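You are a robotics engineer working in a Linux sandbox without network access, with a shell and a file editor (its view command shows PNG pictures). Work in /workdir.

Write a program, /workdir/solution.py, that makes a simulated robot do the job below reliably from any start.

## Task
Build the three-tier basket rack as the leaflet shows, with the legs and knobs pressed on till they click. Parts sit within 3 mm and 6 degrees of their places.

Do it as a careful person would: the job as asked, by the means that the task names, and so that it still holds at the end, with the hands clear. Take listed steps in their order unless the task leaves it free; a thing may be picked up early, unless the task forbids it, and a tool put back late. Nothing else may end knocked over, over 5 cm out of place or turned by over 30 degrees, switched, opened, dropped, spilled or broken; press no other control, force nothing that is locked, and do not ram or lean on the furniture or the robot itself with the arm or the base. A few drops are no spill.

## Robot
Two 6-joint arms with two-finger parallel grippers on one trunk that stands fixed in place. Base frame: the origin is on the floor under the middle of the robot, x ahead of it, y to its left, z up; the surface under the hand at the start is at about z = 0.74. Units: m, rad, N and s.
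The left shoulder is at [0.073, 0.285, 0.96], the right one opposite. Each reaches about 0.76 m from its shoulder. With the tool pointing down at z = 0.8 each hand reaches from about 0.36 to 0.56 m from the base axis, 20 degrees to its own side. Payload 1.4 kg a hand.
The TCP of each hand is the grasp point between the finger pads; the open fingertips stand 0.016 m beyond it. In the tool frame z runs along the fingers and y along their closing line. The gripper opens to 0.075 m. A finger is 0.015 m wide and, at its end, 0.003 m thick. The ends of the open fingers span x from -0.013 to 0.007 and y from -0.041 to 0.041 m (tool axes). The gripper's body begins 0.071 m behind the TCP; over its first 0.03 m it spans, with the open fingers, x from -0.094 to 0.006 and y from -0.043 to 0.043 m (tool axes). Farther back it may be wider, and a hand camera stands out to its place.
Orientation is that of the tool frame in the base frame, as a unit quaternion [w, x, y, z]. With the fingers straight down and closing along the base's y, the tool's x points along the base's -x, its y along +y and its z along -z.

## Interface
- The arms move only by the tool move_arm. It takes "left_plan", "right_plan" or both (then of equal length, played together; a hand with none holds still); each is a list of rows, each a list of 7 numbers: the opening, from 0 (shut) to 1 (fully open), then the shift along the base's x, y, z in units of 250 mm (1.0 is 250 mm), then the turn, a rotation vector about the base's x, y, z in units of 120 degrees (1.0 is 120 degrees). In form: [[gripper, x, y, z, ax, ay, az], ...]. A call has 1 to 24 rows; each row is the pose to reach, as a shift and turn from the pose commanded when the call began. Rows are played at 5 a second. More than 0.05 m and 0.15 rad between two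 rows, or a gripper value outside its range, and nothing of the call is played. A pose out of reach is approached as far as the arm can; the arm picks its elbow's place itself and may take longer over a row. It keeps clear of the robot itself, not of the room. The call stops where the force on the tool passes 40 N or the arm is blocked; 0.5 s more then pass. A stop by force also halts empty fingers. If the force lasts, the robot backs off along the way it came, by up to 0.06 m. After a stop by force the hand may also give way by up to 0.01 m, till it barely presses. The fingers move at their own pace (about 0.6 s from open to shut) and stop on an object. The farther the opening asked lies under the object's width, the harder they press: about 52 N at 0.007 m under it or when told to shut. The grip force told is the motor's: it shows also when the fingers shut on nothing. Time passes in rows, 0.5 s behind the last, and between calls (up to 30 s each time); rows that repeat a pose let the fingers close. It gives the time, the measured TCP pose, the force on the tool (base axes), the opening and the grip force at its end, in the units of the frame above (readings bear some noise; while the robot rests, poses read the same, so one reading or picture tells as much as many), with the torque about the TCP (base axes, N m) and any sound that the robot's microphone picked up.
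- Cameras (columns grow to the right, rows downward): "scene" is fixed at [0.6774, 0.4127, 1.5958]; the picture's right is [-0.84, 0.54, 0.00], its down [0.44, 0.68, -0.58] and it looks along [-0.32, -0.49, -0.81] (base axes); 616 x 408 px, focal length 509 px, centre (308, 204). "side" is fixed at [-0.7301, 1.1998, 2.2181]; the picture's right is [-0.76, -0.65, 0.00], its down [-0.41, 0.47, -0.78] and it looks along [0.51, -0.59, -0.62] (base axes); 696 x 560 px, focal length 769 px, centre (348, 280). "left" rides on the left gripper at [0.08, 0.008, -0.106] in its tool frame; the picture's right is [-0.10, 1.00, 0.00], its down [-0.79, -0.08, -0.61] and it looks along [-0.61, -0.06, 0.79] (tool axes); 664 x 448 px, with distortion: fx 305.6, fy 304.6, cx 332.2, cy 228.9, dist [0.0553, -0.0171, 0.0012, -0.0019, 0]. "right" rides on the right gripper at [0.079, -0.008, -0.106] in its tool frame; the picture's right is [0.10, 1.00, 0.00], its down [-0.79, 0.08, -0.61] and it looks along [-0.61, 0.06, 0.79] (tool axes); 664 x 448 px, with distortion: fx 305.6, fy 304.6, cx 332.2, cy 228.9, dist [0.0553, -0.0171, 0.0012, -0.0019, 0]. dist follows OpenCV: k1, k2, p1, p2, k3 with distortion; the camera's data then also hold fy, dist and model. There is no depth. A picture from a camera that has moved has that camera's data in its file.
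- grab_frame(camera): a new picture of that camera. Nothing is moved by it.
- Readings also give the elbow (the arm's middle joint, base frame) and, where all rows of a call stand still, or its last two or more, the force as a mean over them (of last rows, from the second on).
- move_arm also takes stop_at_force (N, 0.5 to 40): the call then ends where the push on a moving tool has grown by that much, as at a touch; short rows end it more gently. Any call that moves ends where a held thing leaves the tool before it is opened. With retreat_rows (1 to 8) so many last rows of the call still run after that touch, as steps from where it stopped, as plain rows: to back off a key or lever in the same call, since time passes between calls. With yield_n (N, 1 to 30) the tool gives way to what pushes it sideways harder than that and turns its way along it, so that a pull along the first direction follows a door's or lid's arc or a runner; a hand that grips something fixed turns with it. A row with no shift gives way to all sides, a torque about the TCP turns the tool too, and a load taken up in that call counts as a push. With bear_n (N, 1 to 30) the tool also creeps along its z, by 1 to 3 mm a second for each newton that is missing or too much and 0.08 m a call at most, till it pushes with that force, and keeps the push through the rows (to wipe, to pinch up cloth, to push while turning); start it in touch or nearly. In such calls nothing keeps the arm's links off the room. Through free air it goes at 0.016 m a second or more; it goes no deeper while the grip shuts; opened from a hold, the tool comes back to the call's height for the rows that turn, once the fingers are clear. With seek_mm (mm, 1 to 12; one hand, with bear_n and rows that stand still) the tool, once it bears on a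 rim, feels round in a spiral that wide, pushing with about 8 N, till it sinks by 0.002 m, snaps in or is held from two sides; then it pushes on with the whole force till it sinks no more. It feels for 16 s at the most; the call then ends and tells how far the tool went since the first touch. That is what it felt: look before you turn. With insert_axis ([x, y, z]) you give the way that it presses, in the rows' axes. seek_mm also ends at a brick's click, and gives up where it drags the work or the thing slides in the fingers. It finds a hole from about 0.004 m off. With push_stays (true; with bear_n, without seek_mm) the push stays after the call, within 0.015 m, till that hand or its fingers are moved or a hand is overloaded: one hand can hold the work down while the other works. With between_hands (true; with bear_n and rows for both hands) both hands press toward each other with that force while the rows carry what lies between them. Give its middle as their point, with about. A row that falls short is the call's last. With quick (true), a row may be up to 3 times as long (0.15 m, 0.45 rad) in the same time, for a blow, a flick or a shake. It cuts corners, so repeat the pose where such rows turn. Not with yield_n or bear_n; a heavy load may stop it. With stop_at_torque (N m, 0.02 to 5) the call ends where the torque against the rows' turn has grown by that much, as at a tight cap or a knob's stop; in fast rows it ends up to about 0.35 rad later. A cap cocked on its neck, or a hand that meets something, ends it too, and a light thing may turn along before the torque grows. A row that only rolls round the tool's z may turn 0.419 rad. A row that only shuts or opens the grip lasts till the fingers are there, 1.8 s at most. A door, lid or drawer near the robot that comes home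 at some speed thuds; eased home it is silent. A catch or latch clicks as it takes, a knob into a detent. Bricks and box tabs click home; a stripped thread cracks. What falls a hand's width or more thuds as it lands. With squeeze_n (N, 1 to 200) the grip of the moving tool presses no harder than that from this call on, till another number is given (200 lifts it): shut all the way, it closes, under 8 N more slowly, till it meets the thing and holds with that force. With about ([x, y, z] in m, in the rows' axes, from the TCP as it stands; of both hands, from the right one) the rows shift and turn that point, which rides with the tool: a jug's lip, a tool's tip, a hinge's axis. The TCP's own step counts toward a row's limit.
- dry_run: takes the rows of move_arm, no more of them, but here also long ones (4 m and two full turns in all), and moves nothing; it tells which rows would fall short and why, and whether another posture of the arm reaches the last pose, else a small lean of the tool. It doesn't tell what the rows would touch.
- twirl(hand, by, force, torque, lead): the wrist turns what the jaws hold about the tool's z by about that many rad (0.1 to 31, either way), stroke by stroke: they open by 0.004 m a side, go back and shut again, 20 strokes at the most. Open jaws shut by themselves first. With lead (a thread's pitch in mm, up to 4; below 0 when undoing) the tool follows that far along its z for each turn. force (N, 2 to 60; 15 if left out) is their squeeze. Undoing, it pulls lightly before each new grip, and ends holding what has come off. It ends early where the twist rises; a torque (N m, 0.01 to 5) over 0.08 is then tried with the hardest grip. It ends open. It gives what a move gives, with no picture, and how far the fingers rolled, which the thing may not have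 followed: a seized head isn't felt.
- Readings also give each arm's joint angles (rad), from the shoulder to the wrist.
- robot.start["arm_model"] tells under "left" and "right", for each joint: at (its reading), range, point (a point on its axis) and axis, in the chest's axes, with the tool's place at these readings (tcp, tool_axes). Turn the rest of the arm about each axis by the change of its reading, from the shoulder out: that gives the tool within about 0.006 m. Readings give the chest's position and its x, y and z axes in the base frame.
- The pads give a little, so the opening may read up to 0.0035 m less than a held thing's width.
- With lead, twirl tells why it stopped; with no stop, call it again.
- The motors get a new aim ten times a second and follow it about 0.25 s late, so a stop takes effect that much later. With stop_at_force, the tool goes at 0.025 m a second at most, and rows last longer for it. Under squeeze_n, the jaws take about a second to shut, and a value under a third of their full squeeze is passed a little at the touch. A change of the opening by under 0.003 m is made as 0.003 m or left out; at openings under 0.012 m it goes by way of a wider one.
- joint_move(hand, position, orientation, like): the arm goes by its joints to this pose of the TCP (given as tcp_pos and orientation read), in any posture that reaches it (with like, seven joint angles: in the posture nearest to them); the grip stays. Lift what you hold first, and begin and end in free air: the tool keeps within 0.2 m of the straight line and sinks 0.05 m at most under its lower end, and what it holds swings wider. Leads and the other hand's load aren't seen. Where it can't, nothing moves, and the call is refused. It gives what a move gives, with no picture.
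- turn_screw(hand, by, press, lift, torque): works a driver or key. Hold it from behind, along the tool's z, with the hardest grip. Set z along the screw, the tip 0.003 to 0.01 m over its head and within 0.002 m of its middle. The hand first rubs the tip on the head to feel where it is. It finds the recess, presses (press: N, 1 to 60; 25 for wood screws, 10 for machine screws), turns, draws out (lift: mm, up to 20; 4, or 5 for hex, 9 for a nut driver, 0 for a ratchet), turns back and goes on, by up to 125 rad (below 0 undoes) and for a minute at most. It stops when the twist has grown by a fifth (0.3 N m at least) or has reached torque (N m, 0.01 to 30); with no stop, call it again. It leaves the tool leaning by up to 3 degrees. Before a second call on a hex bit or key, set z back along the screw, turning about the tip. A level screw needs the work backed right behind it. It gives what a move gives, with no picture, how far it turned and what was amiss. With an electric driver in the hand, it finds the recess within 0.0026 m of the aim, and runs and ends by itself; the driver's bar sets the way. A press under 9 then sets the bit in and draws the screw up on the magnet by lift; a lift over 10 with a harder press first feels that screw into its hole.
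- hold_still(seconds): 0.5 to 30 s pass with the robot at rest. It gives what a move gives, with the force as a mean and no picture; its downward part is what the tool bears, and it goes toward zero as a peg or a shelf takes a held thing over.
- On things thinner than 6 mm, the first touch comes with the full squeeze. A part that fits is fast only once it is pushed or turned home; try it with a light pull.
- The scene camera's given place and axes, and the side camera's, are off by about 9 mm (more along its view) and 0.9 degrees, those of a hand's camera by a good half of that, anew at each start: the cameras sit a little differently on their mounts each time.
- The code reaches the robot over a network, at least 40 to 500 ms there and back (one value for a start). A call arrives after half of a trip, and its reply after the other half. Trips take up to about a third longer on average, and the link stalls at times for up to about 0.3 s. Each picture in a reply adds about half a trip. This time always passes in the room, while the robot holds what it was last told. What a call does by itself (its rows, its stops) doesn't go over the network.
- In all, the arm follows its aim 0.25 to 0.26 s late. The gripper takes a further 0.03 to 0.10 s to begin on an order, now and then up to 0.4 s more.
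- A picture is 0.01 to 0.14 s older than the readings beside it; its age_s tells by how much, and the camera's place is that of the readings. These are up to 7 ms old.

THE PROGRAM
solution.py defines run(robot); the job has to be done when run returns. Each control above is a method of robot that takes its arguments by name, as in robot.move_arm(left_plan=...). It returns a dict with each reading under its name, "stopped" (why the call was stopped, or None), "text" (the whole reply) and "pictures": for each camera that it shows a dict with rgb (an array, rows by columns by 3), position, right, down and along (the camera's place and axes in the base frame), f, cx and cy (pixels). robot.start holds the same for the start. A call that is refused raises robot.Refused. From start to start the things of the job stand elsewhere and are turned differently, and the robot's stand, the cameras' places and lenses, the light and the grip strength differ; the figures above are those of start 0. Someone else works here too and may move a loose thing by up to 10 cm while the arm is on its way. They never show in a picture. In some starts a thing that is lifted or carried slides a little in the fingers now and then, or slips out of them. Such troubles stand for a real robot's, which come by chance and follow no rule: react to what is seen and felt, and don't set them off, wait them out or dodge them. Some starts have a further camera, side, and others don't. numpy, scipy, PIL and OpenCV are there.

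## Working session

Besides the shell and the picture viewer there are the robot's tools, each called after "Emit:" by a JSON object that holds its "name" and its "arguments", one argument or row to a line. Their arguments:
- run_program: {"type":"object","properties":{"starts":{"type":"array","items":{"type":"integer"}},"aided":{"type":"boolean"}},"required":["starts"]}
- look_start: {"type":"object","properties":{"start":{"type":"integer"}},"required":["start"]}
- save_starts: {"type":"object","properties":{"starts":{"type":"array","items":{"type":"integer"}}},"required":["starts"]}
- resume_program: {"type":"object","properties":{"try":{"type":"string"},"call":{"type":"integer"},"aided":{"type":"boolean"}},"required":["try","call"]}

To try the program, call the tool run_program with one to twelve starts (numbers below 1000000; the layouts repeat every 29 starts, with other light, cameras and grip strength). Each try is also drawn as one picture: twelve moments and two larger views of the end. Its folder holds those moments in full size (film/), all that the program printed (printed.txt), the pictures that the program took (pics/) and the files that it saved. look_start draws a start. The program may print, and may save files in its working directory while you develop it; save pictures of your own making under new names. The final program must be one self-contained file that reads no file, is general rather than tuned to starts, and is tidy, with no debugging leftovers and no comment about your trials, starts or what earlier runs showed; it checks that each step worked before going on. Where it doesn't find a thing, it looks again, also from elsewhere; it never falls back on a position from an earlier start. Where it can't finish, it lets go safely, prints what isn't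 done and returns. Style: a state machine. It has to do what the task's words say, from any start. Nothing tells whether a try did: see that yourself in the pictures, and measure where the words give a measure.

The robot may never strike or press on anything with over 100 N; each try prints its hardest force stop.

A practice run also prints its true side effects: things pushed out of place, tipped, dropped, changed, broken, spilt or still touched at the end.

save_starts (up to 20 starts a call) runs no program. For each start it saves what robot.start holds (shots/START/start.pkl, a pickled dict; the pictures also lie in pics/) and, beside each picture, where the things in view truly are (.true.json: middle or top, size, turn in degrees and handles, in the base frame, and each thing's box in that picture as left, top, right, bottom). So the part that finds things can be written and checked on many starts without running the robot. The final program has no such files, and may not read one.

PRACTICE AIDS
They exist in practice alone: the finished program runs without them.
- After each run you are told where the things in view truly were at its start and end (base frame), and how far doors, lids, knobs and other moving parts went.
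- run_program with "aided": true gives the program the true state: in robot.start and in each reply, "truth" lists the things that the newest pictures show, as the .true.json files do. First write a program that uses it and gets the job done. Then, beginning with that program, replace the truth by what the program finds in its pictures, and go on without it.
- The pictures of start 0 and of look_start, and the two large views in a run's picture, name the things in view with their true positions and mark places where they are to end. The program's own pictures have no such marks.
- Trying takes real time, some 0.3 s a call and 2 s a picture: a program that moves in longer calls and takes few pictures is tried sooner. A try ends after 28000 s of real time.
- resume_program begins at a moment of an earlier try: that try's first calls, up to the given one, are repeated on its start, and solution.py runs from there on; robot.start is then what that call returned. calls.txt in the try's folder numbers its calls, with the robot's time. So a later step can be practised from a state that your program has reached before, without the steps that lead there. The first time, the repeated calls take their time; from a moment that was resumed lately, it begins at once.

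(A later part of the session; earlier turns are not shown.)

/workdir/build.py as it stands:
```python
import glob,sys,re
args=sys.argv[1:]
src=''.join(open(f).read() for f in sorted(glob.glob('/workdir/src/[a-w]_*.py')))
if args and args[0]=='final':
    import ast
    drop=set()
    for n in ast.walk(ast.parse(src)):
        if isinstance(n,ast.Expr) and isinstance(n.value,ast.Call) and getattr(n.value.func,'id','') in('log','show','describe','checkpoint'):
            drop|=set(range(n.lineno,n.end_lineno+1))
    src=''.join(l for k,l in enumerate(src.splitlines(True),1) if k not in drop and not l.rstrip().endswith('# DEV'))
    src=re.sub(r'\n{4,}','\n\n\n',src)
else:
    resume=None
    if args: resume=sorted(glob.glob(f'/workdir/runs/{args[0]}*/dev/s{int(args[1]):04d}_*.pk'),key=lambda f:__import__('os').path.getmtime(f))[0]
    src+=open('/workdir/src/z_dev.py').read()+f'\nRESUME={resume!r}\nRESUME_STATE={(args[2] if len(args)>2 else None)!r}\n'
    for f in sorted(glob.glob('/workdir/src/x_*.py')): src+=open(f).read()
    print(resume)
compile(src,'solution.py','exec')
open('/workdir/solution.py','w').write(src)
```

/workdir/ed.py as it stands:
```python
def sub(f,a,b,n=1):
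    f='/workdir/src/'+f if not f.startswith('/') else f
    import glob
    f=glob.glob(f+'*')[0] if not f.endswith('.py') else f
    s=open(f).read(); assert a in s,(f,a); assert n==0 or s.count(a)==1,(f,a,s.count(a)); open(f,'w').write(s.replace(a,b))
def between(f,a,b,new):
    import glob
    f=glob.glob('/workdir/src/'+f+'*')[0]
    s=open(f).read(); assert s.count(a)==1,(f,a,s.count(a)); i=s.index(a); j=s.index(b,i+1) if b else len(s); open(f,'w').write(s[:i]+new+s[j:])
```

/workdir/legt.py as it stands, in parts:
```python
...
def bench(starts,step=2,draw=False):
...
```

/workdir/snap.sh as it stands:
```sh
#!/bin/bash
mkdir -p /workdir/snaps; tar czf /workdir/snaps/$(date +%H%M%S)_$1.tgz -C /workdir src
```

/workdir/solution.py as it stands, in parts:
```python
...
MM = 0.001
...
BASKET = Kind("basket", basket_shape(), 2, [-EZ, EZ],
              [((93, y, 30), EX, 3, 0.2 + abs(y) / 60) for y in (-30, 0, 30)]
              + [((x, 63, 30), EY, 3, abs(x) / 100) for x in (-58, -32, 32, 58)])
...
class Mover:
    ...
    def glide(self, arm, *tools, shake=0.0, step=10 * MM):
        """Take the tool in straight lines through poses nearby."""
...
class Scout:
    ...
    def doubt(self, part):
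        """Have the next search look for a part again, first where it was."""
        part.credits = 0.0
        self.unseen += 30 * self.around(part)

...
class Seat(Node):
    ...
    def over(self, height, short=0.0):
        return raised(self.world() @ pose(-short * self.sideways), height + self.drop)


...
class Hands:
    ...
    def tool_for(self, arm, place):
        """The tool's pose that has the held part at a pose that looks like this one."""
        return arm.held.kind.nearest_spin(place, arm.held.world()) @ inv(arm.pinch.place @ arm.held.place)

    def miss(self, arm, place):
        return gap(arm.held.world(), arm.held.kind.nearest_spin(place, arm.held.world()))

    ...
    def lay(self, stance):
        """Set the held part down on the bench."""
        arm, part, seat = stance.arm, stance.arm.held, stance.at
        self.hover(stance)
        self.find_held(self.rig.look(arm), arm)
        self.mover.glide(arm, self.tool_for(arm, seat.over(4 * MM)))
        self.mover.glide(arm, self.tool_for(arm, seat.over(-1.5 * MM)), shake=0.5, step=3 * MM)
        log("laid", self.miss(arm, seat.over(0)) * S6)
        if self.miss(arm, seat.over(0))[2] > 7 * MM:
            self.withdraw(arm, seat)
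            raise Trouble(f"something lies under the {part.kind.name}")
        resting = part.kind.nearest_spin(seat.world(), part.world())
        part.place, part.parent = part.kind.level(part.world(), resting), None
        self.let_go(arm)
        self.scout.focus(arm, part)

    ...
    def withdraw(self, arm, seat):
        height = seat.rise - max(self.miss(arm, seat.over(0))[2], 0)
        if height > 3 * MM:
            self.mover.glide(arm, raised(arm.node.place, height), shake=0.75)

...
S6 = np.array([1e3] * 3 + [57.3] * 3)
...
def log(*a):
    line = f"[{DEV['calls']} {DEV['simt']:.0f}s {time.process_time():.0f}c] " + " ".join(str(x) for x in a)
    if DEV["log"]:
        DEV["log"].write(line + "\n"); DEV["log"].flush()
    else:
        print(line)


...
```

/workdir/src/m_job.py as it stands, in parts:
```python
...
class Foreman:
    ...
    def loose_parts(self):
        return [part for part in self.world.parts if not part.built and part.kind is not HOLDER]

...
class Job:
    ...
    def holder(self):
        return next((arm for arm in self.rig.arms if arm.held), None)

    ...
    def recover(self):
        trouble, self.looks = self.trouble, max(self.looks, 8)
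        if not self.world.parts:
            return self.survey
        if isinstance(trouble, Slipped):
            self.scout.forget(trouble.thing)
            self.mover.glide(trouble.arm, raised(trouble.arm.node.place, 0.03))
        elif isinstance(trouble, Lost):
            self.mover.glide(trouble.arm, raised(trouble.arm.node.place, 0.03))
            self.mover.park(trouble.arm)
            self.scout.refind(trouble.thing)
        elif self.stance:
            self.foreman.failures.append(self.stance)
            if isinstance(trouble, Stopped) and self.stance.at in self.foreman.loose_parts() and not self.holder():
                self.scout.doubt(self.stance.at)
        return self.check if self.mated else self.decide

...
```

View /workdir/tmp/a.png

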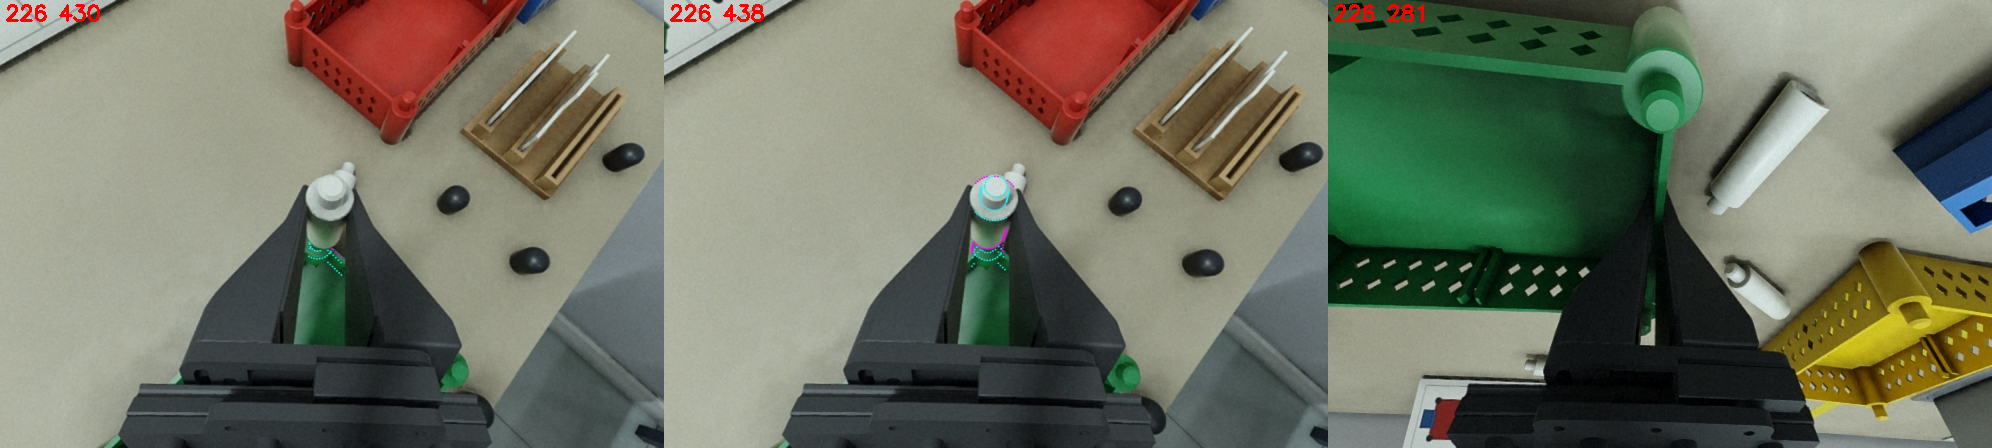

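```bash
cd /workdir; for r in 033_start181 033_start185 034_start173; do echo == $r; grep -B9 "lies under" runs/$r/log.txt | grep -E "PLAN|laid|under|held" | sed 's/  */ /g' | cut -c1-170; done; echo; grep -h " laid " runs/03[3478]*/log.txt | sed 's/.*laid \[ *//; s/\]//' | awk '{z=int($3+0.5); h[z]++} END{for(k=-3;k<16;k++) printf "%d:%d ",k,h[k]}'
```

```text
== 033_start181
[473 1128s 214c] held knob shown 0.61 score 0.97 edges 0.99 [ 1.9 0.09 -2.33 -0.33 -3.96 -0.18]
[475 1132s 214c] laid [ 0.33 2.47 7.84 0.59 0.7 -0. ]
[476 1134s 214c] PRINT something lies under the knob
== 033_start185
[146 360s 74c] held cup shown 0.68 score 0.81 edges 0.78 [ 0.04 0.12 1.76 -0.04 2.25 0.02]
[148 365s 74c] laid [18.72 4.04 17.86 0.85 -4.67 -0.15]
[148 365s 74c] PRINT something lies under the cup
== 034_start173
[122 312s 65c] held basket shown 0.49 score 0.86 edges 0.77 [ 0.36 0.16 -0.83 0.33 -0.01 0.59]
[124 317s 65c] held basket shown 0.49 score 0.91 edges 0.86 [ 0.04 0.16 -0.41 0.07 -0.03 -0.02]
[126 322s 65c] laid [ 5.04 9.67 14.55 2.53 -1.02 0.38]
[127 324s 65c] PRINT something lies under the basket
[127 324s 65c] PLAN green basket r c0.0 at[ 421. -114. 783.] tilt10 -> spot r c1.1 at[ 416. -124. 770.] tilt9 grasp [93. -4. 30.] [-0.01 0.15 -0.99]
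[129 327s 65c] held basket shown 0.49 score 0.92 edges 0.88 [ 0.02 -0.01 -0.02 0.01 -0.04 0.02]
[131 331s 65c] laid [ 4.96 8.65 13.89 2.3 -1.18 0.34]
[132 334s 65c] PRINT something lies under the basket
[132 334s 66c] PLAN green basket r c0.0 at[ 419. -116. 784.] tilt10 -> spot r c2.1 at[ 416. -124. 770.] tilt9 grasp [93. -4. 30.] [-0.01 0.15 -0.99]
[134 337s 66c] held basket shown 0.49 score 0.91 edges 0.85 [ 0.01 0.03 -0.03 -0.03 -0.04 0.01]
[136 341s 66c] laid [ 4.84 10.19 13.94 2.55 -1.21 0.47]
[137 343s 66c] PRINT something lies under the basket

-3:0 -2:1 -1:3 0:109 1:82 2:47 3:20 4:16 5:4 6:4 7:1 8:2 9:1 10:0 11:1 12:1 13:0 14:2 15:1 
```

```bash
cd /workdir; cat > tmp/e.py <<'E'
from ed import *
sub('l_','''        """Set the held part down on the bench."""''','''        """Set the held part down on the bench. A basket may touch with its far end first, as the wrist gives."""''')
sub('l_','''        self.mover.glide(arm, self.tool_for(arm, seat.over(-1.5 * MM)), shake=0.5, step=3 * MM)
        log("laid", self.miss(arm, seat.over(0)) * S6)
        if self.miss(arm, seat.over(0))[2] > 7 * MM:
            self.withdraw(arm, seat)
''','''        for depth in [1.5 * MM] + [12 * MM] * (part.kind is BASKET):
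            self.mover.glide(arm, self.tool_for(arm, seat.over(-depth)), shake=0.5, step=3 * MM)
            log("laid", self.miss(arm, seat.over(0)) * S6)
            if self.miss(arm, seat.over(0))[2] < 7 * MM:
                break
        else:
            self.withdraw(arm, seat)
''')
sub('m_','''            return self.survey
        if isinstance(trouble, Slipped):''','''            return self.survey
        if self.stance and not isinstance(trouble, Slipped):
            self.foreman.failures.append(self.stance)
        if isinstance(trouble, Slipped):''')
sub('m_','''        elif self.stance:
            self.foreman.failures.append(self.stance)
            if isinstance(trouble, Stopped) and self.stance.at in self.foreman.loose_parts() and not self.holder():
                self.scout.doubt(self.stance.at)
''','''        elif isinstance(trouble, Stopped) and self.stance and not self.holder():
            if self.stance.at in self.foreman.loose_parts():
                self.scout.doubt(self.stance.at)
''')
E
PYTHONPATH=. python3 tmp/e.py; python3 build.py; grep -n "^STOP_AT\|^FORCE_" solution.py; sed -n '/def recover/,/def give_up/p' src/m_job.py; cat sim.py | head -70
```

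```text
None
3405:FORCE_DRAGS = False
3406:STOP_AT = 0
3429:FORCE_DIVIDER = False
3451:FORCE_FALSE = False
    def recover(self):
        trouble, self.looks = self.trouble, max(self.looks, 8)
        if not self.world.parts:
            return self.survey
        if self.stance and not isinstance(trouble, Slipped):
            self.foreman.failures.append(self.stance)
        if isinstance(trouble, Slipped):
            self.scout.forget(trouble.thing)
            self.mover.glide(trouble.arm, raised(trouble.arm.node.place, 0.03))
        elif isinstance(trouble, Lost):
            self.mover.glide(trouble.arm, raised(trouble.arm.node.place, 0.03))
            self.mover.park(trouble.arm)
            self.scout.refind(trouble.thing)
        elif isinstance(trouble, Stopped) and self.stance and not self.holder():
            if self.stance.at in self.foreman.loose_parts():
                self.scout.doubt(self.stance.at)
        return self.check if self.mated else self.decide

    def give_up(self):
exec(open('sv.py').read())
import io
SR=np.random.default_rng(0)
def draw(self,arm,path,shake):
    arm.q=np.array(path[-1]); arm.aim=arm.q-arm.sag
    arm.update(); ST['len']+=length_of(path)
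Rig.draw=draw
def grip(self,arm,opening): arm.opening=arm.width=opening
Rig.grip=grip
def push(self,arm,q,point,force,shake=0): self.clicks+=np.linalg.norm(force)>10
Rig.push=push
Rig.look=lambda self,arm:None
_pinch=Hands.pinch
def pinch(self,arm,part,grasp,place):
    self.rig.grip=lambda a,o: setattr(a,'width',grasp.width); _pinch(self,arm,part,grasp,place); del self.rig.grip
Hands.pinch=pinch
if os.environ.get('FORCE'): force_drags([1,2,3,4,5,6,7,8,9])
Hands.find_held=lambda s,v,a:True
Hands.sight=lambda s,a,seat=None,held=True:None
Hands.peek=lambda s,a,seat:None
Hands.check=lambda s,a,p,seat:True
Hands.look_across=lambda s,a,seat:None
def focus(s,a,p,l=0):
    if p.parent is None and not p.built and not hasattr(p,'jolted'):
        m=p.middle(); p.jolted=True; p.place=pose(m+[*SR.normal(0,2.5*MM,2),0])@flat_pose(0,0,0,SR.normal(0,2*DEG))@pose(-m)@p.place
Scout.focus=focus
def search(s):
    for p in s.world.parts: p.credits=1
Scout.search=search
Scout.observe=lambda s,v,f=None:None
class OK: edges=score=shown=1
locate=lambda *a:OK
_rake=Hands.rake
def rake(self,stroke):
    part=stroke.at; _rake(self,stroke)
    d=(stroke.tools[2]-stroke.tools[1])[:3,3]*SR.uniform(0.5,0.9)
    m=part.middle(); part.place=pose(m+d)@flat_pose(0,0,0,SR.normal(0,0.2))@pose(-m)@part.place; part.credits=1; self.world.parts.append(part)
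Hands.rake=rake
ST={}
def perturb(job,n):
    W=job.world
    for _ in range(n):
        p=job.foreman.loose_parts()[SR.integers(len(job.foreman.loose_parts()))]; old=p.place
        for _ in range(100):
            a=SR.uniform(0,6.28); m=apply(old,p.shape.middle); p.place=pose(m+SR.uniform(.03,.1)*np.array([math.cos(a),math.sin(a),0]))@flat_pose(0,0,0,SR.normal(0,0.5))@pose(-m)@old
            pts=apply(p.place,floor_points(p.kind))
            if W.bare(pts).all() and pts[:,0].min()>W.near and min(np.linalg.norm((p.middle()-a.foot)[:2]) for a in W.arms)<.69 and all(cdist(pts[:,:2],apply(o.world(),floor_points(o.kind))[:,:2]).min()>.014 for o in W.parts if o is not p): break
        else: p.place=old
def simulate(S,seed=0,verbose=False):
    global SR,print
    job=true_world(S); job.scout.searches=0; job.mated=False; job.trouble=None; SR=np.random.default_rng(seed+S); job.looks=0; job.troubles=job.detours=0
    if seed: perturb(job,4)
    RANDOM.bit_generator.state=np.random.default_rng(seed).bit_generator.state
    ST.update(len=0); out=io.StringIO(); DEV['log']=out; t0=time.process_time()
    say=print; print=lambda *a: log('PRINT',*a)
    import signal
    def late(*a): raise TimeoutError
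    signal.signal(signal.SIGALRM,late); signal.alarm(int(os.environ.get('CAP',270)))
    try: job.run(job.decide)
    except Exception: log('CRASH',traceback.format_exc())
    signal.alarm(0); print=say; L=out.getvalue().split('\n'); open(f'tmp/sim_{S}_{seed}.txt','w').write(out.getvalue())
    P=[l for l in L if ' PLAN ' in l]; pr=[l.split('PRINT ')[1] for l in L if 'PRINT' in l]
    mx=max([float(x[1:]) for l in P if 'SEAT' in l for x in l.split('SEAT')[1].split()[1:2]]+[0])
    print(S,seed,'site',job.foreman.site.place[:2,3],'aside',sum(' spot ' in l for l in P)-1,'rake',sum('RAKE' in l for l in P),'pass',sum('pass' in l for l in P),'maxput',mx,f'cpu {time.process_time()-t0:.0f}','CRASH'*('CRASH' in out.getvalue()),[p[:60] for p in dict.fromkeys(pr) if p!='The rack is built.'],flush=True)
    return job
if __name__=='__main__':
    for S in eval(sys.argv[1]): simulate(S,int(sys.argv[2]) if len(sys.argv)>2 else 0)
```

Emit:
{"name": "run_program", "arguments": {
  "starts": [429,458,487,516,545,574,240,243,219,221,223,227]
}}

```text
start 429: the program ran to its end; ended at 2103 s after 887 calls; force stops 0; side effects: none; picture: runs/039_start429/film.png
truly, at the start (base frame, m): rack basket middle [0.559, -0.059, 0.767], turned 178.0 degrees; basket divider middle [0.414, -0.41, 0.771], turned -90.0 degrees; rack basket middle [0.576, 0.244, 0.767], turned 174.0 degrees; basket divider middle [0.45, -0.41, 0.771], turned -90.0 degrees; rack basket middle [0.617, -0.369, 0.767], turned 107.0 degrees; basket divider middle [0.486, -0.41, 0.771], turned -90.0 degrees; cutlery cup middle [0.413, 0.167, 0.762], turned 150.0 degrees; cutlery cup middle [0.392, -0.015, 0.762], turned 106.0 degrees; rack leg middle [0.348, 0.109, 0.75], turned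 91.0 degrees; rack leg middle [0.719, 0.084, 0.75], turned 165.0 degrees; rack leg middle [0.624, 0.073, 0.75], turned -127.0 degrees; rack leg middle [0.42, 0.334, 0.75], turned 56.0 degrees; rack leg middle [0.539, 0.071, 0.75], turned 2.0 degrees; rack leg middle [0.742, -0.064, 0.75], turned -101.0 degrees; rack leg middle [0.562, -0.164, 0.75], turned -79.0 degrees; rack leg middle [0.438, 0.071, 0.75], turned -20.0 degrees
truly, at the end (base frame, m): rack basket middle [0.449, -0.067, 0.767], turned 92.0 degrees; basket divider middle [0.449, -0.067, 0.769], turned 2.0 degrees; rack basket middle [0.448, -0.067, 0.869], turned 92.0 degrees; basket divider middle [0.449, -0.067, 0.871], turned 2.0 degrees; rack basket middle [0.448, -0.068, 0.971], turned -88.0 degrees; basket divider middle [0.448, -0.068, 0.973], turned 2.0 degrees; cutlery cup middle [0.443, 0.041, 0.966], turned -178.0 degrees; cutlery cup middle [0.453, -0.177, 0.966], turned 2.0 degrees; rack leg middle [0.512, -0.155, 0.92], turned 14.0 degrees; rack leg middle [0.385, 0.02, 0.818], turned -127.0 degrees; rack leg middle [0.392, -0.16, 0.818], turned -135.0 degrees; rack leg middle [0.505, 0.025, 0.92], turned 124.0 degrees; rack leg middle [0.505, 0.025, 0.818], turned 116.0 degrees; rack leg middle [0.512, -0.155, 0.818], turned 8.0 degrees; rack leg middle [0.385, 0.02, 0.92], turned -49.0 degrees; rack leg middle [0.392, -0.16, 0.92], turned 31.0 degrees
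there is no room to rake the leg nearer
the cup can't be made out where it was
there is no room to grip the leg that way
the knob has slid in the fingers
The rack is built.
calls 887 sim 2103.3 cpu 292 real 3228

start 458: the program ran to its end; ended at 1730 s after 746 calls; force stops 0; side effects: none; picture: runs/039_start458/film.png
truly, at the start (base frame, m): rack basket middle [0.559, -0.059, 0.767], turned 178.0 degrees; basket divider middle [0.414, -0.41, 0.771], turned -90.0 degrees; rack basket middle [0.576, 0.244, 0.767], turned 174.0 degrees; basket divider middle [0.45, -0.41, 0.771], turned -90.0 degrees; rack basket middle [0.617, -0.369, 0.767], turned 107.0 degrees; basket divider middle [0.486, -0.41, 0.771], turned -90.0 degrees; cutlery cup middle [0.413, 0.167, 0.762], turned 150.0 degrees; cutlery cup middle [0.392, -0.015, 0.762], turned 106.0 degrees; rack leg middle [0.348, 0.109, 0.75], turned 91.0 degrees; rack leg middle [0.719, 0.084, 0.75], turned 165.0 degrees; rack leg middle [0.624, 0.073, 0.75], turned -127.0 degrees; rack leg middle [0.42, 0.334, 0.75], turned 56.0 degrees; rack leg middle [0.539, 0.071, 0.75], turned 2.0 degrees; rack leg middle [0.742, -0.064, 0.75], turned -101.0 degrees; rack leg middle [0.562, -0.164, 0.75], turned -79.0 degrees; rack leg middle [0.438, 0.071, 0.75], turned -20.0 degrees
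truly, at the end (base frame, m): rack basket middle [0.454, -0.007, 0.767], turned -99.0 degrees; basket divider middle [0.454, -0.007, 0.769], turned -9.0 degrees; rack basket middle [0.454, -0.007, 0.869], turned 81.0 degrees; basket divider middle [0.453, -0.007, 0.871], turned -9.0 degrees; rack basket middle [0.454, -0.006, 0.971], turned -99.0 degrees; basket divider middle [0.453, -0.006, 0.973], turned -9.0 degrees; cutlery cup middle [0.471, 0.102, 0.966], turned 171.0 degrees; cutlery cup middle [0.436, -0.114, 0.966], turned -9.0 degrees; rack leg middle [0.409, 0.092, 0.92], turned -24.0 degrees; rack leg middle [0.38, -0.086, 0.818], turned 130.0 degrees; rack leg middle [0.498, -0.105, 0.92], turned 38.0 degrees; rack leg middle [0.409, 0.092, 0.818], turned 131.0 degrees; rack leg middle [0.527, 0.072, 0.92], turned 137.0 degrees; rack leg middle [0.528, 0.072, 0.818], turned 49.0 degrees; rack leg middle [0.498, -0.105, 0.818], turned -140.0 degrees; rack leg middle [0.38, -0.086, 0.92], turned -178.0 degrees
there is no room to rake the knob nearer
the green basket isn't where it was
the green basket isn't where it was
The rack is built.
calls 746 sim 1729.5 cpu 223 real 2800

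start 487: the program ran to its end; ended at 1808 s after 831 calls; force stops 0; side effects: none; picture: runs/039_start487/film.png
truly, at the start (base frame, m): rack basket middle [0.559, -0.059, 0.767], turned 178.0 degrees; basket divider middle [0.414, -0.41, 0.771], turned -90.0 degrees; rack basket middle [0.576, 0.244, 0.767], turned 174.0 degrees; basket divider middle [0.45, -0.41, 0.771], turned -90.0 degrees; rack basket middle [0.617, -0.369, 0.767], turned 107.0 degrees; basket divider middle [0.486, -0.41, 0.771], turned -90.0 degrees; cutlery cup middle [0.413, 0.167, 0.762], turned 150.0 degrees; cutlery cup middle [0.392, -0.015, 0.762], turned 106.0 degrees; rack leg middle [0.348, 0.109, 0.75], turned 91.0 degrees; rack leg middle [0.719, 0.084, 0.75], turned 165.0 degrees; rack leg middle [0.624, 0.073, 0.75], turned -127.0 degrees; rack leg middle [0.42, 0.334, 0.75], turned 56.0 degrees; rack leg middle [0.539, 0.071, 0.75], turned 2.0 degrees; rack leg middle [0.742, -0.064, 0.75], turned -101.0 degrees; rack leg middle [0.562, -0.164, 0.75], turned -79.0 degrees; rack leg middle [0.438, 0.071, 0.75], turned -20.0 degrees
truly, at the end (base frame, m): rack basket middle [0.451, -0.081, 0.767], turned 92.0 degrees; basket divider middle [0.45, -0.082, 0.769], turned 2.0 degrees; rack basket middle [0.451, -0.081, 0.869], turned 91.0 degrees; basket divider middle [0.452, -0.081, 0.871], turned 1.0 degrees; rack basket middle [0.451, -0.081, 0.971], turned 91.0 degrees; basket divider middle [0.451, -0.081, 0.973], turned 1.0 degrees; cutlery cup middle [0.449, 0.028, 0.966], turned -179.0 degrees; cutlery cup middle [0.454, -0.19, 0.966], turned 1.0 degrees; rack leg middle [0.393, -0.173, 0.818], turned 137.0 degrees; rack leg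 middle [0.388, 0.007, 0.818], turned -18.0 degrees; rack leg middle [0.508, 0.01, 0.818], turned -49.0 degrees; rack leg middle [0.509, 0.01, 0.92], turned 178.0 degrees; rack leg middle [0.513, -0.17, 0.92], turned 36.0 degrees; rack leg middle [0.513, -0.17, 0.818], turned -160.0 degrees; rack leg middle [0.389, 0.007, 0.92], turned -94.0 degrees; rack leg middle [0.393, -0.173, 0.92], turned -159.0 degrees
there is no room to grip the leg that way
there is no room to grip the leg that way
there is no room to grip the leg that way
the leg has slid in the fingers
The rack is built.
calls 831 sim 1808.0 cpu 208 real 2954

start 516: the program ran to its end; ended at 1887 s after 735 calls; force stops 0; side effects: none; picture: runs/039_start516/film.png
truly, at the start (base frame, m): rack basket middle [0.559, -0.059, 0.767], turned 178.0 degrees; basket divider middle [0.414, -0.41, 0.771], turned -90.0 degrees; rack basket middle [0.576, 0.244, 0.767], turned 174.0 degrees; basket divider middle [0.45, -0.41, 0.771], turned -90.0 degrees; rack basket middle [0.617, -0.369, 0.767], turned 107.0 degrees; basket divider middle [0.486, -0.41, 0.771], turned -90.0 degrees; cutlery cup middle [0.413, 0.167, 0.762], turned 150.0 degrees; cutlery cup middle [0.392, -0.015, 0.762], turned 106.0 degrees; rack leg middle [0.348, 0.109, 0.75], turned 91.0 degrees; rack leg middle [0.719, 0.084, 0.75], turned 165.0 degrees; rack leg middle [0.624, 0.073, 0.75], turned -127.0 degrees; rack leg middle [0.42, 0.334, 0.75], turned 56.0 degrees; rack leg middle [0.539, 0.071, 0.75], turned 2.0 degrees; rack leg middle [0.742, -0.064, 0.75], turned -101.0 degrees; rack leg middle [0.562, -0.164, 0.75], turned -79.0 degrees; rack leg middle [0.438, 0.071, 0.75], turned -20.0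 degrees
truly, at the end (base frame, m): rack basket middle [0.451, -0.022, 0.767], turned 82.0 degrees; basket divider middle [0.45, -0.022, 0.769], turned -8.0 degrees; rack basket middle [0.45, -0.022, 0.869], turned 83.0 degrees; basket divider middle [0.451, -0.022, 0.871], turned -7.0 degrees; rack basket middle [0.45, -0.023, 0.971], turned -98.0 degrees; basket divider middle [0.45, -0.022, 0.973], turned -7.0 degrees; cutlery cup middle [0.464, 0.086, 0.966], turned 172.0 degrees; cutlery cup middle [0.435, -0.131, 0.966], turned -8.0 degrees; rack leg middle [0.379, -0.104, 0.92], turned 134.0 degrees; rack leg middle [0.498, -0.12, 0.92], turned 150.0 degrees; rack leg middle [0.521, 0.059, 0.92], turned -17.0 degrees; rack leg middle [0.379, -0.103, 0.818], turned 133.0 degrees; rack leg middle [0.498, -0.119, 0.818], turned -139.0 degrees; rack leg middle [0.402, 0.075, 0.92], turned -72.0 degrees; rack leg middle [0.522, 0.059, 0.818], turned -118.0 degrees; rack leg middle [0.403, 0.075, 0.818], turned -152.0 degrees
there is no room to rake the knob nearer
The rack is built.
calls 735 sim 1887.2 cpu 218 real 3009

start 545: the program ran to its end; ended at 1903 s after 787 calls; force stops 0; side effects: none; picture: runs/039_start545/film.png
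truly, at the start (base frame, m): rack basket middle [0.559, -0.059, 0.767], turned 178.0 degrees; basket divider middle [0.414, -0.41, 0.771], turned -90.0 degrees; rack basket middle [0.576, 0.244, 0.767], turned 174.0 degrees; basket divider middle [0.45, -0.41, 0.771], turned -90.0 degrees; rack basket middle [0.617, -0.369, 0.767], turned 107.0 degrees; basket divider middle [0.486, -0.41, 0.771], turned -90.0 degrees; cutlery cup middle [0.413, 0.167, 0.762], turned 150.0 degrees; cutlery cup middle [0.392, -0.015, 0.762], turned 106.0 degrees; rack leg middle [0.348, 0.109, 0.75], turned 91.0 degrees; rack leg middle [0.719, 0.084, 0.75], turned 165.0 degrees; rack leg middle [0.624, 0.073, 0.75], turned -127.0 degrees; rack leg middle [0.42, 0.334, 0.75], turned 56.0 degrees; rack leg middle [0.539, 0.071, 0.75], turned 2.0 degrees; rack leg middle [0.742, -0.064, 0.75], turned -101.0 degrees; rack leg middle [0.562, -0.164, 0.75], turned -79.0 degrees; rack leg middle [0.438, 0.071, 0.75], turned -20.0 degrees
truly, at the end (base frame, m): rack basket middle [0.426, -0.061, 0.767], turned 88.0 degrees; basket divider middle [0.426, -0.06, 0.769], turned -2.0 degrees; rack basket middle [0.425, -0.061, 0.869], turned 88.0 degrees; basket divider middle [0.425, -0.061, 0.871], turned -2.0 degrees; rack basket middle [0.425, -0.061, 0.971], turned -92.0 degrees; basket divider middle [0.426, -0.061, 0.973], turned -2.0 degrees; cutlery cup middle [0.427, 0.048, 0.966], turned 178.0 degrees; cutlery cup middle [0.425, -0.171, 0.966], turned -2.0 degrees; rack leg middle [0.368, 0.031, 0.92], turned -121.0 degrees; rack leg middle [0.483, -0.153, 0.92], turned 7.0 degrees; rack leg middle [0.363, -0.149, 0.92], turned 107.0 degrees; rack leg middle [0.488, 0.027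, 0.92], turned 40.0 degrees; rack leg middle [0.363, -0.149, 0.818], turned 69.0 degrees; rack leg middle [0.488, 0.028, 0.818], turned -44.0 degrees; rack leg middle [0.368, 0.031, 0.818], turned -11.0 degrees; rack leg middle [0.483, -0.152, 0.818], turned 111.0 degrees
the leg has slid in the fingers
there is no room to grip the knob that way
the knob can't be made out where it was
the leg has slid in the fingers
The rack is built.
calls 787 sim 1902.9 cpu 224 real 3100

start 574: the program ran to its end; ended at 1944 s after 825 calls; force stops 0; side effects: none; picture: runs/039_start574/film.png
truly, at the start (base frame, m): rack basket middle [0.559, -0.059, 0.767], turned 178.0 degrees; basket divider middle [0.414, -0.41, 0.771], turned -90.0 degrees; rack basket middle [0.576, 0.244, 0.767], turned 174.0 degrees; basket divider middle [0.45, -0.41, 0.771], turned -90.0 degrees; rack basket middle [0.617, -0.369, 0.767], turned 107.0 degrees; basket divider middle [0.486, -0.41, 0.771], turned -90.0 degrees; cutlery cup middle [0.413, 0.167, 0.762], turned 150.0 degrees; cutlery cup middle [0.392, -0.015, 0.762], turned 106.0 degrees; rack leg middle [0.348, 0.109, 0.75], turned 91.0 degrees; rack leg middle [0.719, 0.084, 0.75], turned 165.0 degrees; rack leg middle [0.624, 0.073, 0.75], turned -127.0 degrees; rack leg middle [0.42, 0.334, 0.75], turned 56.0 degrees; rack leg middle [0.539, 0.071, 0.75], turned 2.0 degrees; rack leg middle [0.742, -0.064, 0.75], turned -101.0 degrees; rack leg middle [0.562, -0.164, 0.75], turned -79.0 degrees; rack leg middle [0.438, 0.071, 0.75], turned -20.0 degrees
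truly, at the end (base frame, m): rack basket middle [0.44, -0.078, 0.767], turned 93.0 degrees; basket divider middle [0.44, -0.078, 0.769], turned 3.0 degrees; rack basket middle [0.44, -0.077, 0.869], turned 93.0 degrees; basket divider middle [0.44, -0.078, 0.871], turned 3.0 degrees; rack basket middle [0.439, -0.077, 0.971], turned -87.0 degrees; basket divider middle [0.44, -0.077, 0.973], turned 3.0 degrees; cutlery cup middle [0.434, 0.032, 0.966], turned -177.0 degrees; cutlery cup middle [0.446, -0.186, 0.966], turned 3.0 degrees; rack leg middle [0.385, -0.171, 0.818], turned 108.0 degrees; rack leg middle [0.375, 0.009, 0.92], turned 62.0 degrees; rack leg middle [0.504, -0.164, 0.92], turned 159.0 degrees; rack leg middle [0.376, 0.009, 0.818], turned 38.0 degrees; rack leg middle [0.495, 0.016, 0.92], turned 70.0 degrees; rack leg middle [0.505, -0.164, 0.818], turned 25.0 degrees; rack leg middle [0.495, 0.016, 0.818], turned -117.0 degrees; rack leg middle [0.385, -0.171, 0.92], turned -159.0 degrees
the leg can't be made out where it was
the leg can't be made out where it was
the right arm was stopped: stopped in row 12 (right hand): the arm was blocked; the commanded pose is now the measured one
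the leg can't be made out where it was
The rack is built.
calls 825 sim 1944.0 cpu 250 real 3177

start 240: the program ran to its end; ended at 1906 s after 777 calls; force stops 0; side effects: none; picture: runs/039_start240/film.png
truly, at the start (base frame, m): rack basket middle [0.519, -0.078, 0.767], turned 89.0 degrees; basket divider middle [0.391, -0.469, 0.771], turned -100.0 degrees; rack basket middle [0.636, 0.155, 0.767], turned -85.0 degrees; basket divider middle [0.426, -0.475, 0.771], turned -100.0 degrees; rack basket middle [0.731, -0.453, 0.767], turned 88.0 degrees; basket divider middle [0.462, -0.482, 0.771], turned -100.0 degrees; cutlery cup middle [0.679, -0.125, 0.762], turned -6.0 degrees; cutlery cup middle [0.389, -0.156, 0.762], turned -90.0 degrees; rack leg middle [0.435, 0.294, 0.75], turned -137.0 degrees; rack leg middle [0.473, 0.15, 0.75], turned 77.0 degrees; rack leg middle [0.366, -0.004, 0.75], turned -170.0 degrees; rack leg middle [0.467, -0.316, 0.75], turned -74.0 degrees; rack leg middle [0.695, 0.014, 0.75], turned -143.0 degrees; rack leg middle [0.367, 0.108, 0.75], turned 52.0 degrees; rack leg middle [0.408, -0.083, 0.75], turned -103.0 degrees; rack leg middle [0.495, 0.226, 0.75], turned 179.0 degrees
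truly, at the end (base frame, m): rack basket middle [0.456, -0.007, 0.767], turned 91.0 degrees; basket divider middle [0.456, -0.007, 0.769], turned 1.0 degrees; rack basket middle [0.456, -0.007, 0.869], turned -89.0 degrees; basket divider middle [0.456, -0.007, 0.871], turned 1.0 degrees; rack basket middle [0.456, -0.008, 0.971], turned -89.0 degrees; basket divider middle [0.455, -0.007, 0.973], turned 1.0 degrees; cutlery cup middle [0.457, -0.117, 0.966], turned 1.0 degrees; cutlery cup middle [0.452, 0.102, 0.966], turned -179.0 degrees; rack leg middle [0.513, 0.084, 0.92], turned -20.0 degrees; rack leg middle [0.398, -0.098, 0.818], turned 135.0 degrees; rack leg middle [0.394, 0.082, 0.818], turned -96.0 degrees; rack leg middle [0.394, 0.081, 0.92], turned 23.0 degrees; rack leg middle [0.518, -0.096, 0.92], turned 171.0 degrees; rack leg middle [0.514, 0.085, 0.818], turned 155.0 degrees; rack leg middle [0.518, -0.095, 0.818], turned 121.0 degrees; rack leg middle [0.398, -0.098, 0.92], turned 121.0 degrees
the leg can't be made out where it was
there is no room to grip the leg that way
the leg can't be made out where it was
the leg can't be made out where it was
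there is no room to rake the leg nearer
there is no room to grip the leg that way
The rack is built.
calls 777 sim 1906.2 cpu 252 real 3047

start 243: the program ran to its end; ended at 1512 s after 683 calls; force stops 0; side effects: none; picture: runs/039_start243/film.png
truly, at the start (base frame, m): rack basket middle [0.664, -0.159, 0.767], turned 7.0 degrees; basket divider middle [0.432, -0.435, 0.771], turned -99.0 degrees; rack basket middle [0.665, 0.178, 0.767], turned -93.0 degrees; basket divider middle [0.468, -0.441, 0.771], turned -99.0 degrees; rack basket middle [0.66, -0.409, 0.767], turned -106.0 degrees; basket divider middle [0.503, -0.447, 0.771], turned -99.0 degrees; cutlery cup middle [0.445, -0.018, 0.762], turned 91.0 degrees; cutlery cup middle [0.515, 0.102, 0.762], turned -39.0 degrees; rack leg middle [0.383, 0.072, 0.75], turned -34.0 degrees; rack leg middle [0.418, 0.163, 0.75], turned 152.0 degrees; rack leg middle [0.536, -0.028, 0.75], turned -163.0 degrees; rack leg middle [0.47, -0.145, 0.75], turned -24.0 degrees; rack leg middle [0.695, 0.016, 0.75], turned 149.0 degrees; rack leg middle [0.375, 0.226, 0.75], turned -167.0 degrees; rack leg middle [0.521, 0.184, 0.75], turned 22.0 degrees; rack leg middle [0.505, -0.214, 0.75], turned 34.0 degrees
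truly, at the end (base frame, m): rack basket middle [0.44, -0.066, 0.767], turned 100.0 degrees; basket divider middle [0.44, -0.066, 0.769], turned 10.0 degrees; rack basket middle [0.44, -0.067, 0.869], turned -80.0 degrees; basket divider middle [0.44, -0.067, 0.871], turned 10.0 degrees; rack basket middle [0.44, -0.068, 0.971], turned -80.0 degrees; basket divider middle [0.44, -0.068, 0.973], turned 10.0 degrees; cutlery cup middle [0.42, 0.04, 0.966], turned -170.0 degrees; cutlery cup middle [0.459, -0.175, 0.966], turned 10.0 degrees; rack leg middle [0.366, 0.011, 0.92], turned -154.0 degrees; rack leg middle [0.484, 0.032, 0.818], turned -50.0 degrees; rack leg middle [0.484, 0.032, 0.92], turned -106.0 degrees; rack leg middle [0.366, 0.012, 0.818], turned -118.0 degrees; rack leg middle [0.396, -0.165, 0.818], turned -90.0 degrees; rack leg middle [0.515, -0.145, 0.818], turned 110.0 degrees; rack leg middle [0.514, -0.146, 0.92], turned 109.0 degrees; rack leg middle [0.396, -0.166, 0.92], turned -141.0 degrees
The rack is built.
calls 683 sim 1511.6 cpu 179 real 2582

start 219: the program ran to its end; ended at 1446 s after 576 calls; force stops 0; side effects: none; picture: runs/039_start219/film.png
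truly, at the start (base frame, m): rack basket middle [0.506, -0.058, 0.767], turned -173.0 degrees; basket divider middle [0.38, -0.446, 0.771], turned -116.0 degrees; rack basket middle [0.679, 0.209, 0.767], turned 76.0 degrees; basket divider middle [0.413, -0.462, 0.771], turned -116.0 degrees; rack basket middle [0.598, -0.449, 0.767], turned -93.0 degrees; basket divider middle [0.445, -0.477, 0.771], turned -116.0 degrees; cutlery cup middle [0.436, -0.235, 0.762], turned 136.0 degrees; cutlery cup middle [0.675, -0.01, 0.762], turned -131.0 degrees; rack leg middle [0.332, -0.007, 0.75], turned -11.0 degrees; rack leg middle [0.355, 0.106, 0.75], turned -113.0 degrees; rack leg middle [0.462, 0.168, 0.75], turned -2.0 degrees; rack leg middle [0.469, 0.302, 0.75], turned -164.0 degrees; rack leg middle [0.488, 0.064, 0.75], turned 63.0 degrees; rack leg middle [0.378, 0.245, 0.75], turned 112.0 degrees; rack leg middle [0.351, 0.398, 0.75], turned 97.0 degrees; rack leg middle [0.566, 0.055, 0.75], turned -7.0 degrees
truly, at the end (base frame, m): rack basket middle [0.474, -0.007, 0.767], turned -89.0 degrees; basket divider middle [0.474, -0.007, 0.769], turned -179.0 degrees; rack basket middle [0.474, -0.007, 0.869], turned 91.0 degrees; basket divider middle [0.475, -0.007, 0.871], turned -179.0 degrees; rack basket middle [0.474, -0.008, 0.971], turned -89.0 degrees; basket divider middle [0.475, -0.008, 0.973], turned 1.0 degrees; cutlery cup middle [0.472, 0.101, 0.966], turned -179.0 degrees; cutlery cup middle [0.476, -0.117, 0.966], turned 1.0 degrees; rack leg middle [0.533, 0.084, 0.92], turned -120.0 degrees; rack leg middle [0.532, 0.083, 0.818], turned 147.0 degrees; rack leg middle [0.415, -0.098, 0.92], turned -61.0 degrees; rack leg middle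 [0.535, -0.096, 0.92], turned -67.0 degrees; rack leg middle [0.412, 0.082, 0.818], turned 115.0 degrees; rack leg middle [0.535, -0.097, 0.818], turned 130.0 degrees; rack leg middle [0.413, 0.082, 0.92], turned -38.0 degrees; rack leg middle [0.415, -0.098, 0.818], turned 133.0 degrees
the cup can't be made out where it was
there is no room to grip the basket that way
The rack is built.
calls 576 sim 1446.2 cpu 143 real 2483

start 221: the program ran to its end; ended at 1578 s after 679 calls; force stops 0; side effects: none; picture: runs/039_start221/film.png
truly, at the start (base frame, m): rack basket middle [0.51, -0.1, 0.767], turned -90.0 degrees; basket divider middle [0.35, -0.392, 0.771], turned -104.0 degrees; rack basket middle [0.627, 0.252, 0.767], turned -64.0 degrees; basket divider middle [0.385, -0.401, 0.771], turned -104.0 degrees; rack basket middle [0.596, -0.426, 0.767], turned -103.0 degrees; basket divider middle [0.42, -0.409, 0.771], turned -104.0 degrees; cutlery cup middle [0.398, -0.008, 0.762], turned 81.0 degrees; cutlery cup middle [0.393, -0.205, 0.762], turned -88.0 degrees; rack leg middle [0.337, -0.033, 0.75], turned -97.0 degrees; rack leg middle [0.368, 0.266, 0.75], turned -30.0 degrees; rack leg middle [0.451, 0.096, 0.75], turned 175.0 degrees; rack leg middle [0.554, 0.04, 0.75], turned 7.0 degrees; rack leg middle [0.373, 0.17, 0.75], turned -138.0 degrees; rack leg middle [0.677, 0.043, 0.75], turned 173.0 degrees; rack leg middle [0.657, -0.101, 0.75], turned -17.0 degrees; rack leg middle [0.677, -0.029, 0.75], turned -23.0 degrees
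truly, at the end (base frame, m): rack basket middle [0.409, -0.063, 0.767], turned -89.0 degrees; basket divider middle [0.408, -0.063, 0.769], turned 1.0 degrees; rack basket middle [0.409, -0.063, 0.869], turned -89.0 degrees; basket divider middle [0.409, -0.063, 0.871], turned 1.0 degrees; rack basket middle [0.409, -0.064, 0.971], turned -89.0 degrees; basket divider middle [0.41, -0.064, 0.973], turned 1.0 degrees; cutlery cup middle [0.408, 0.046, 0.966], turned -179.0 degrees; cutlery cup middle [0.411, -0.173, 0.966], turned 1.0 degrees; rack leg middle [0.47, -0.153, 0.92], turned -170.0 degrees; rack leg middle [0.467, 0.028, 0.818], turned 139.0 degrees; rack leg middle [0.35, -0.154, 0.92], turned -59.0 degrees; rack leg middle [0.468, 0.027, 0.92], turned -130.0 degrees; rack leg middle [0.47, -0.152, 0.818], turned 133.0 degrees; rack leg middle [0.35, -0.153, 0.818], turned 170.0 degrees; rack leg middle [0.348, 0.026, 0.92], turned -70.0 degrees; rack leg middle [0.347, 0.027, 0.818], turned 36.0 degrees
there is no room to grip the knob that way
The rack is built.
calls 679 sim 1578.0 cpu 202 real 2701

start 223: the program ran to its end; ended at 2145 s after 863 calls; force stops 0; side effects: none; picture: runs/039_start223/film.png
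truly, at the start (base frame, m): rack basket middle [0.51, 0.0, 0.767], turned -90.0 degrees; basket divider middle [0.391, -0.25, 0.771], turned -113.0 degrees; rack basket middle [0.601, 0.239, 0.767], turned -74.0 degrees; basket divider middle [0.424, -0.264, 0.771], turned -113.0 degrees; rack basket middle [0.634, -0.287, 0.767], turned 92.0 degrees; basket divider middle [0.457, -0.278, 0.771], turned -113.0 degrees; cutlery cup middle [0.367, -0.001, 0.762], turned 15.0 degrees; cutlery cup middle [0.393, 0.153, 0.762], turned 32.0 degrees; rack leg middle [0.328, 0.304, 0.75], turned 164.0 degrees; rack leg middle [0.382, 0.495, 0.75], turned -125.0 degrees; rack leg middle [0.477, 0.437, 0.75], turned -61.0 degrees; rack leg middle [0.355, 0.241, 0.75], turned -19.0 degrees; rack leg middle [0.463, 0.175, 0.75], turned 82.0 degrees; rack leg middle [0.683, 0.06, 0.75], turned 57.0 degrees; rack leg middle [0.652, -0.022, 0.75], turned -130.0 degrees; rack leg middle [0.373, 0.379, 0.75], turned -47.0 degrees
truly, at the end (base frame, m): rack basket middle [0.432, 0.009, 0.767], turned -91.0 degrees; basket divider middle [0.432, 0.009, 0.769], turned 179.0 degrees; rack basket middle [0.432, 0.009, 0.869], turned 89.0 degrees; basket divider middle [0.433, 0.009, 0.871], turned 179.0 degrees; rack basket middle [0.432, 0.009, 0.971], turned 89.0 degrees; basket divider middle [0.433, 0.01, 0.973], turned 179.0 degrees; cutlery cup middle [0.43, -0.1, 0.966], turned -1.0 degrees; cutlery cup middle [0.433, 0.119, 0.966], turned 179.0 degrees; rack leg middle [0.491, -0.082, 0.92], turned 28.0 degrees; rack leg middle [0.371, -0.081, 0.92], turned 97.0 degrees; rack leg middle [0.493, 0.098, 0.92], turned 157.0 degrees; rack leg middle [0.493, 0.099, 0.818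], turned 148.0 degrees; rack leg middle [0.373, 0.1, 0.818], turned 72.0 degrees; rack leg middle [0.491, -0.081, 0.818], turned 75.0 degrees; rack leg middle [0.373, 0.099, 0.92], turned -118.0 degrees; rack leg middle [0.371, -0.08, 0.818], turned 129.0 degrees
there is no room to rake the leg nearer
there is no room to grip the knob that way
there is no room to grip the leg that way
the leg can't be made out where it was
there is no room to grip the leg that way
the leg can't be made out where it was
there is no room to grip the leg that way
the leg can't be made out where it was
there is no room to rake the leg nearer
the right hand can't make out the leg
The rack is built.
calls 863 sim 2144.5 cpu 310 real 3286

start 227: the program ran to its end; ended at 1649 s after 733 calls; force stops 0; side effects: none; picture: runs/039_start227/film.png
truly, at the start (base frame, m): rack basket middle [0.607, -0.115, 0.767], turned 162.0 degrees; basket divider middle [0.452, -0.298, 0.771], turned -91.0 degrees; rack basket middle [0.634, 0.23, 0.767], turned 79.0 degrees; basket divider middle [0.488, -0.299, 0.771], turned -91.0 degrees; rack basket middle [0.751, -0.336, 0.767], turned -14.0 degrees; basket divider middle [0.524, -0.299, 0.771], turned -91.0 degrees; cutlery cup middle [0.432, 0.264, 0.762], turned 65.0 degrees; cutlery cup middle [0.405, -0.155, 0.762], turned -170.0 degrees; rack leg middle [0.373, 0.161, 0.75], turned -46.0 degrees; rack leg middle [0.44, 0.106, 0.75], turned 176.0 degrees; rack leg middle [0.518, 0.05, 0.75], turned 1.0 degrees; rack leg middle [0.72, 0.426, 0.75], turned 128.0 degrees; rack leg middle [0.348, 0.286, 0.75], turned 144.0 degrees; rack leg middle [0.35, 0.076, 0.75], turned -120.0 degrees; rack leg middle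 [0.533, 0.413, 0.75], turned -120.0 degrees; rack leg middle [0.706, 0.074, 0.75], turned 149.0 degrees
truly, at the end (base frame, m): rack basket middle [0.455, -0.028, 0.767], turned 92.0 degrees; basket divider middle [0.456, -0.028, 0.769], turned 2.0 degrees; rack basket middle [0.455, -0.028, 0.869], turned 92.0 degrees; basket divider middle [0.454, -0.027, 0.973], turned -179.0 degrees; rack basket middle [0.455, -0.027, 0.971], turned 91.0 degrees; basket divider middle [0.454, -0.028, 0.871], turned -178.0 degrees; cutlery cup middle [0.457, -0.137, 0.966], turned 1.0 degrees; cutlery cup middle [0.452, 0.082, 0.966], turned -179.0 degrees; rack leg middle [0.517, -0.116, 0.92], turned 24.0 degrees; rack leg middle [0.512, 0.064, 0.92], turned 164.0 degrees; rack leg middle [0.518, -0.116, 0.818], turned 143.0 degrees; rack leg middle [0.398, -0.12, 0.818], turned 138.0 degrees; rack leg middle [0.397, -0.119, 0.92], turned -60.0 degrees; rack leg middle [0.512, 0.064, 0.818], turned 150.0 degrees; rack leg middle [0.392, 0.061, 0.92], turned -50.0 degrees; rack leg middle [0.392, 0.06, 0.818], turned -38.0 degrees
the right hand can't make out the leg
The rack is built.
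calls 733 sim 1648.4 cpu 177 real 2786
```

```bash
cd /workdir; ./snap.sh dev039 >/dev/null; cat tmp/ends.py; python3 tmp/ends.py 039; grep -B8 -A6 "was blocked" runs/039_start574/log.txt | grep -v "sag\|STATE" | sed 's/  */ /g' | cut -c1-200 | head -30; for r in runs/039*; do echo -n "${r##*start}:$(grep -c 'PLAN RAKE' $r/log.txt) "; done
```

```text
import cv2,glob,sys,numpy as np
ims=[]
for d in sorted(glob.glob(f'runs/{sys.argv[1]}_start*')):
    im=cv2.imread(sorted(glob.glob(d+'/film/11_*.png'))[0]); h,w=im.shape[:2]
    b,g,r=[im[...,k].astype(int) for k in range(3)]
    m=((r>g*2)&(r>b*2)&(r>70)).astype(np.uint8)
    n,l,s,c=cv2.connectedComponentsWithStats(cv2.morphologyEx(m,cv2.MORPH_CLOSE,np.ones((7,7))))
    k=1+s[1:,4].argmax(); x,y=c[k]; half=int(max(s[k,2],s[k,3])*0.95)
    M=np.array([[200/half,0,200-200/half*x],[0,200/half,160-200/half*y]])
    t=cv2.warpAffine(im,M,(400,400),flags=cv2.INTER_CUBIC); cv2.putText(t,d[-3:],(5,20),0,.7,(0,0,255),2); ims.append(t)
while len(ims)%4: ims.append(ims[0]*0)
cv2.imwrite('tmp/a.png',np.vstack([np.hstack(ims[k:k+4]) for k in range(0,len(ims),4)]))
[310 794s 145c] rack shown 0.18 score 0.90 edges 0.83 [array([-0.5 , -0.17, 0. , 0. , -0. , 0.29]), array([ 0.12, 0.04, -0.48, -0.06, 0.02, -0. ])]
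[310 794s 145c] aligned [ 0.04 -0.14 -2.77 -0.37 0.43 0. ]
[311 797s 145c] down 0.0 [ 0.32 -0.1 1.28 0.26 -0.26 -0. ] [-0.4 0.5 2.3]
[312 800s 145c] nudged [ 0.28 0.33 1.75 0.19 -0.11 -0. ] [-0.3 -0.9 -0.6]
[313 800s 145c] rack shown 0.17 score 0.86 edges 0.79 [array([-0.48, -0.05, 0. , 0. , 0. , -0.27]), array([ 0.12, 0.01, -0.29, -0.02, -0.07, 0.01])]
[313 800s 145c] seen [ 0.58 0.9 1.46 0.16 -0.22 -0. ]
[314 804s 145c] pressed 19 0 [-0.18 1.12 0.95 0.33 0.09 0. ]
[315 809s 145c] pressed 23 0 [0.8 0.34 1.15 0.47 0.33 0. ]
[316 812s 145c] TEXT stopped in row 12 (right hand): the arm was blocked; the commanded pose is now the measured one
[318 815s 145c] rack shown 0.18 score 0.95 edges 0.92 [array([-3.28, -1.78, -0. , -0. , -0. , 1.86]), array([ 0.82, 0.45, 1.62, -0.02, 0.02, -0.01])]
[318 815s 145c] PRINT the right arm was stopped: stopped in row 12 (right hand): the arm was blocked; the commanded pose is now the measured one
[318 815s 147c] aside leg 13.683324596104296
[318 815s 147c] PLAN white leg r c0.0 at[505. 2. 849.] tilt65 -> spot r c0.6 at[ 604. -205. 761.] tilt22 grasp [-12. -1. 54.] [ 0.93 0.01 -0.37]
219:3 221:6 223:9 227:4 240:9 243:4 429:17 458:14 487:13 516:10 545:12 574:13 
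```

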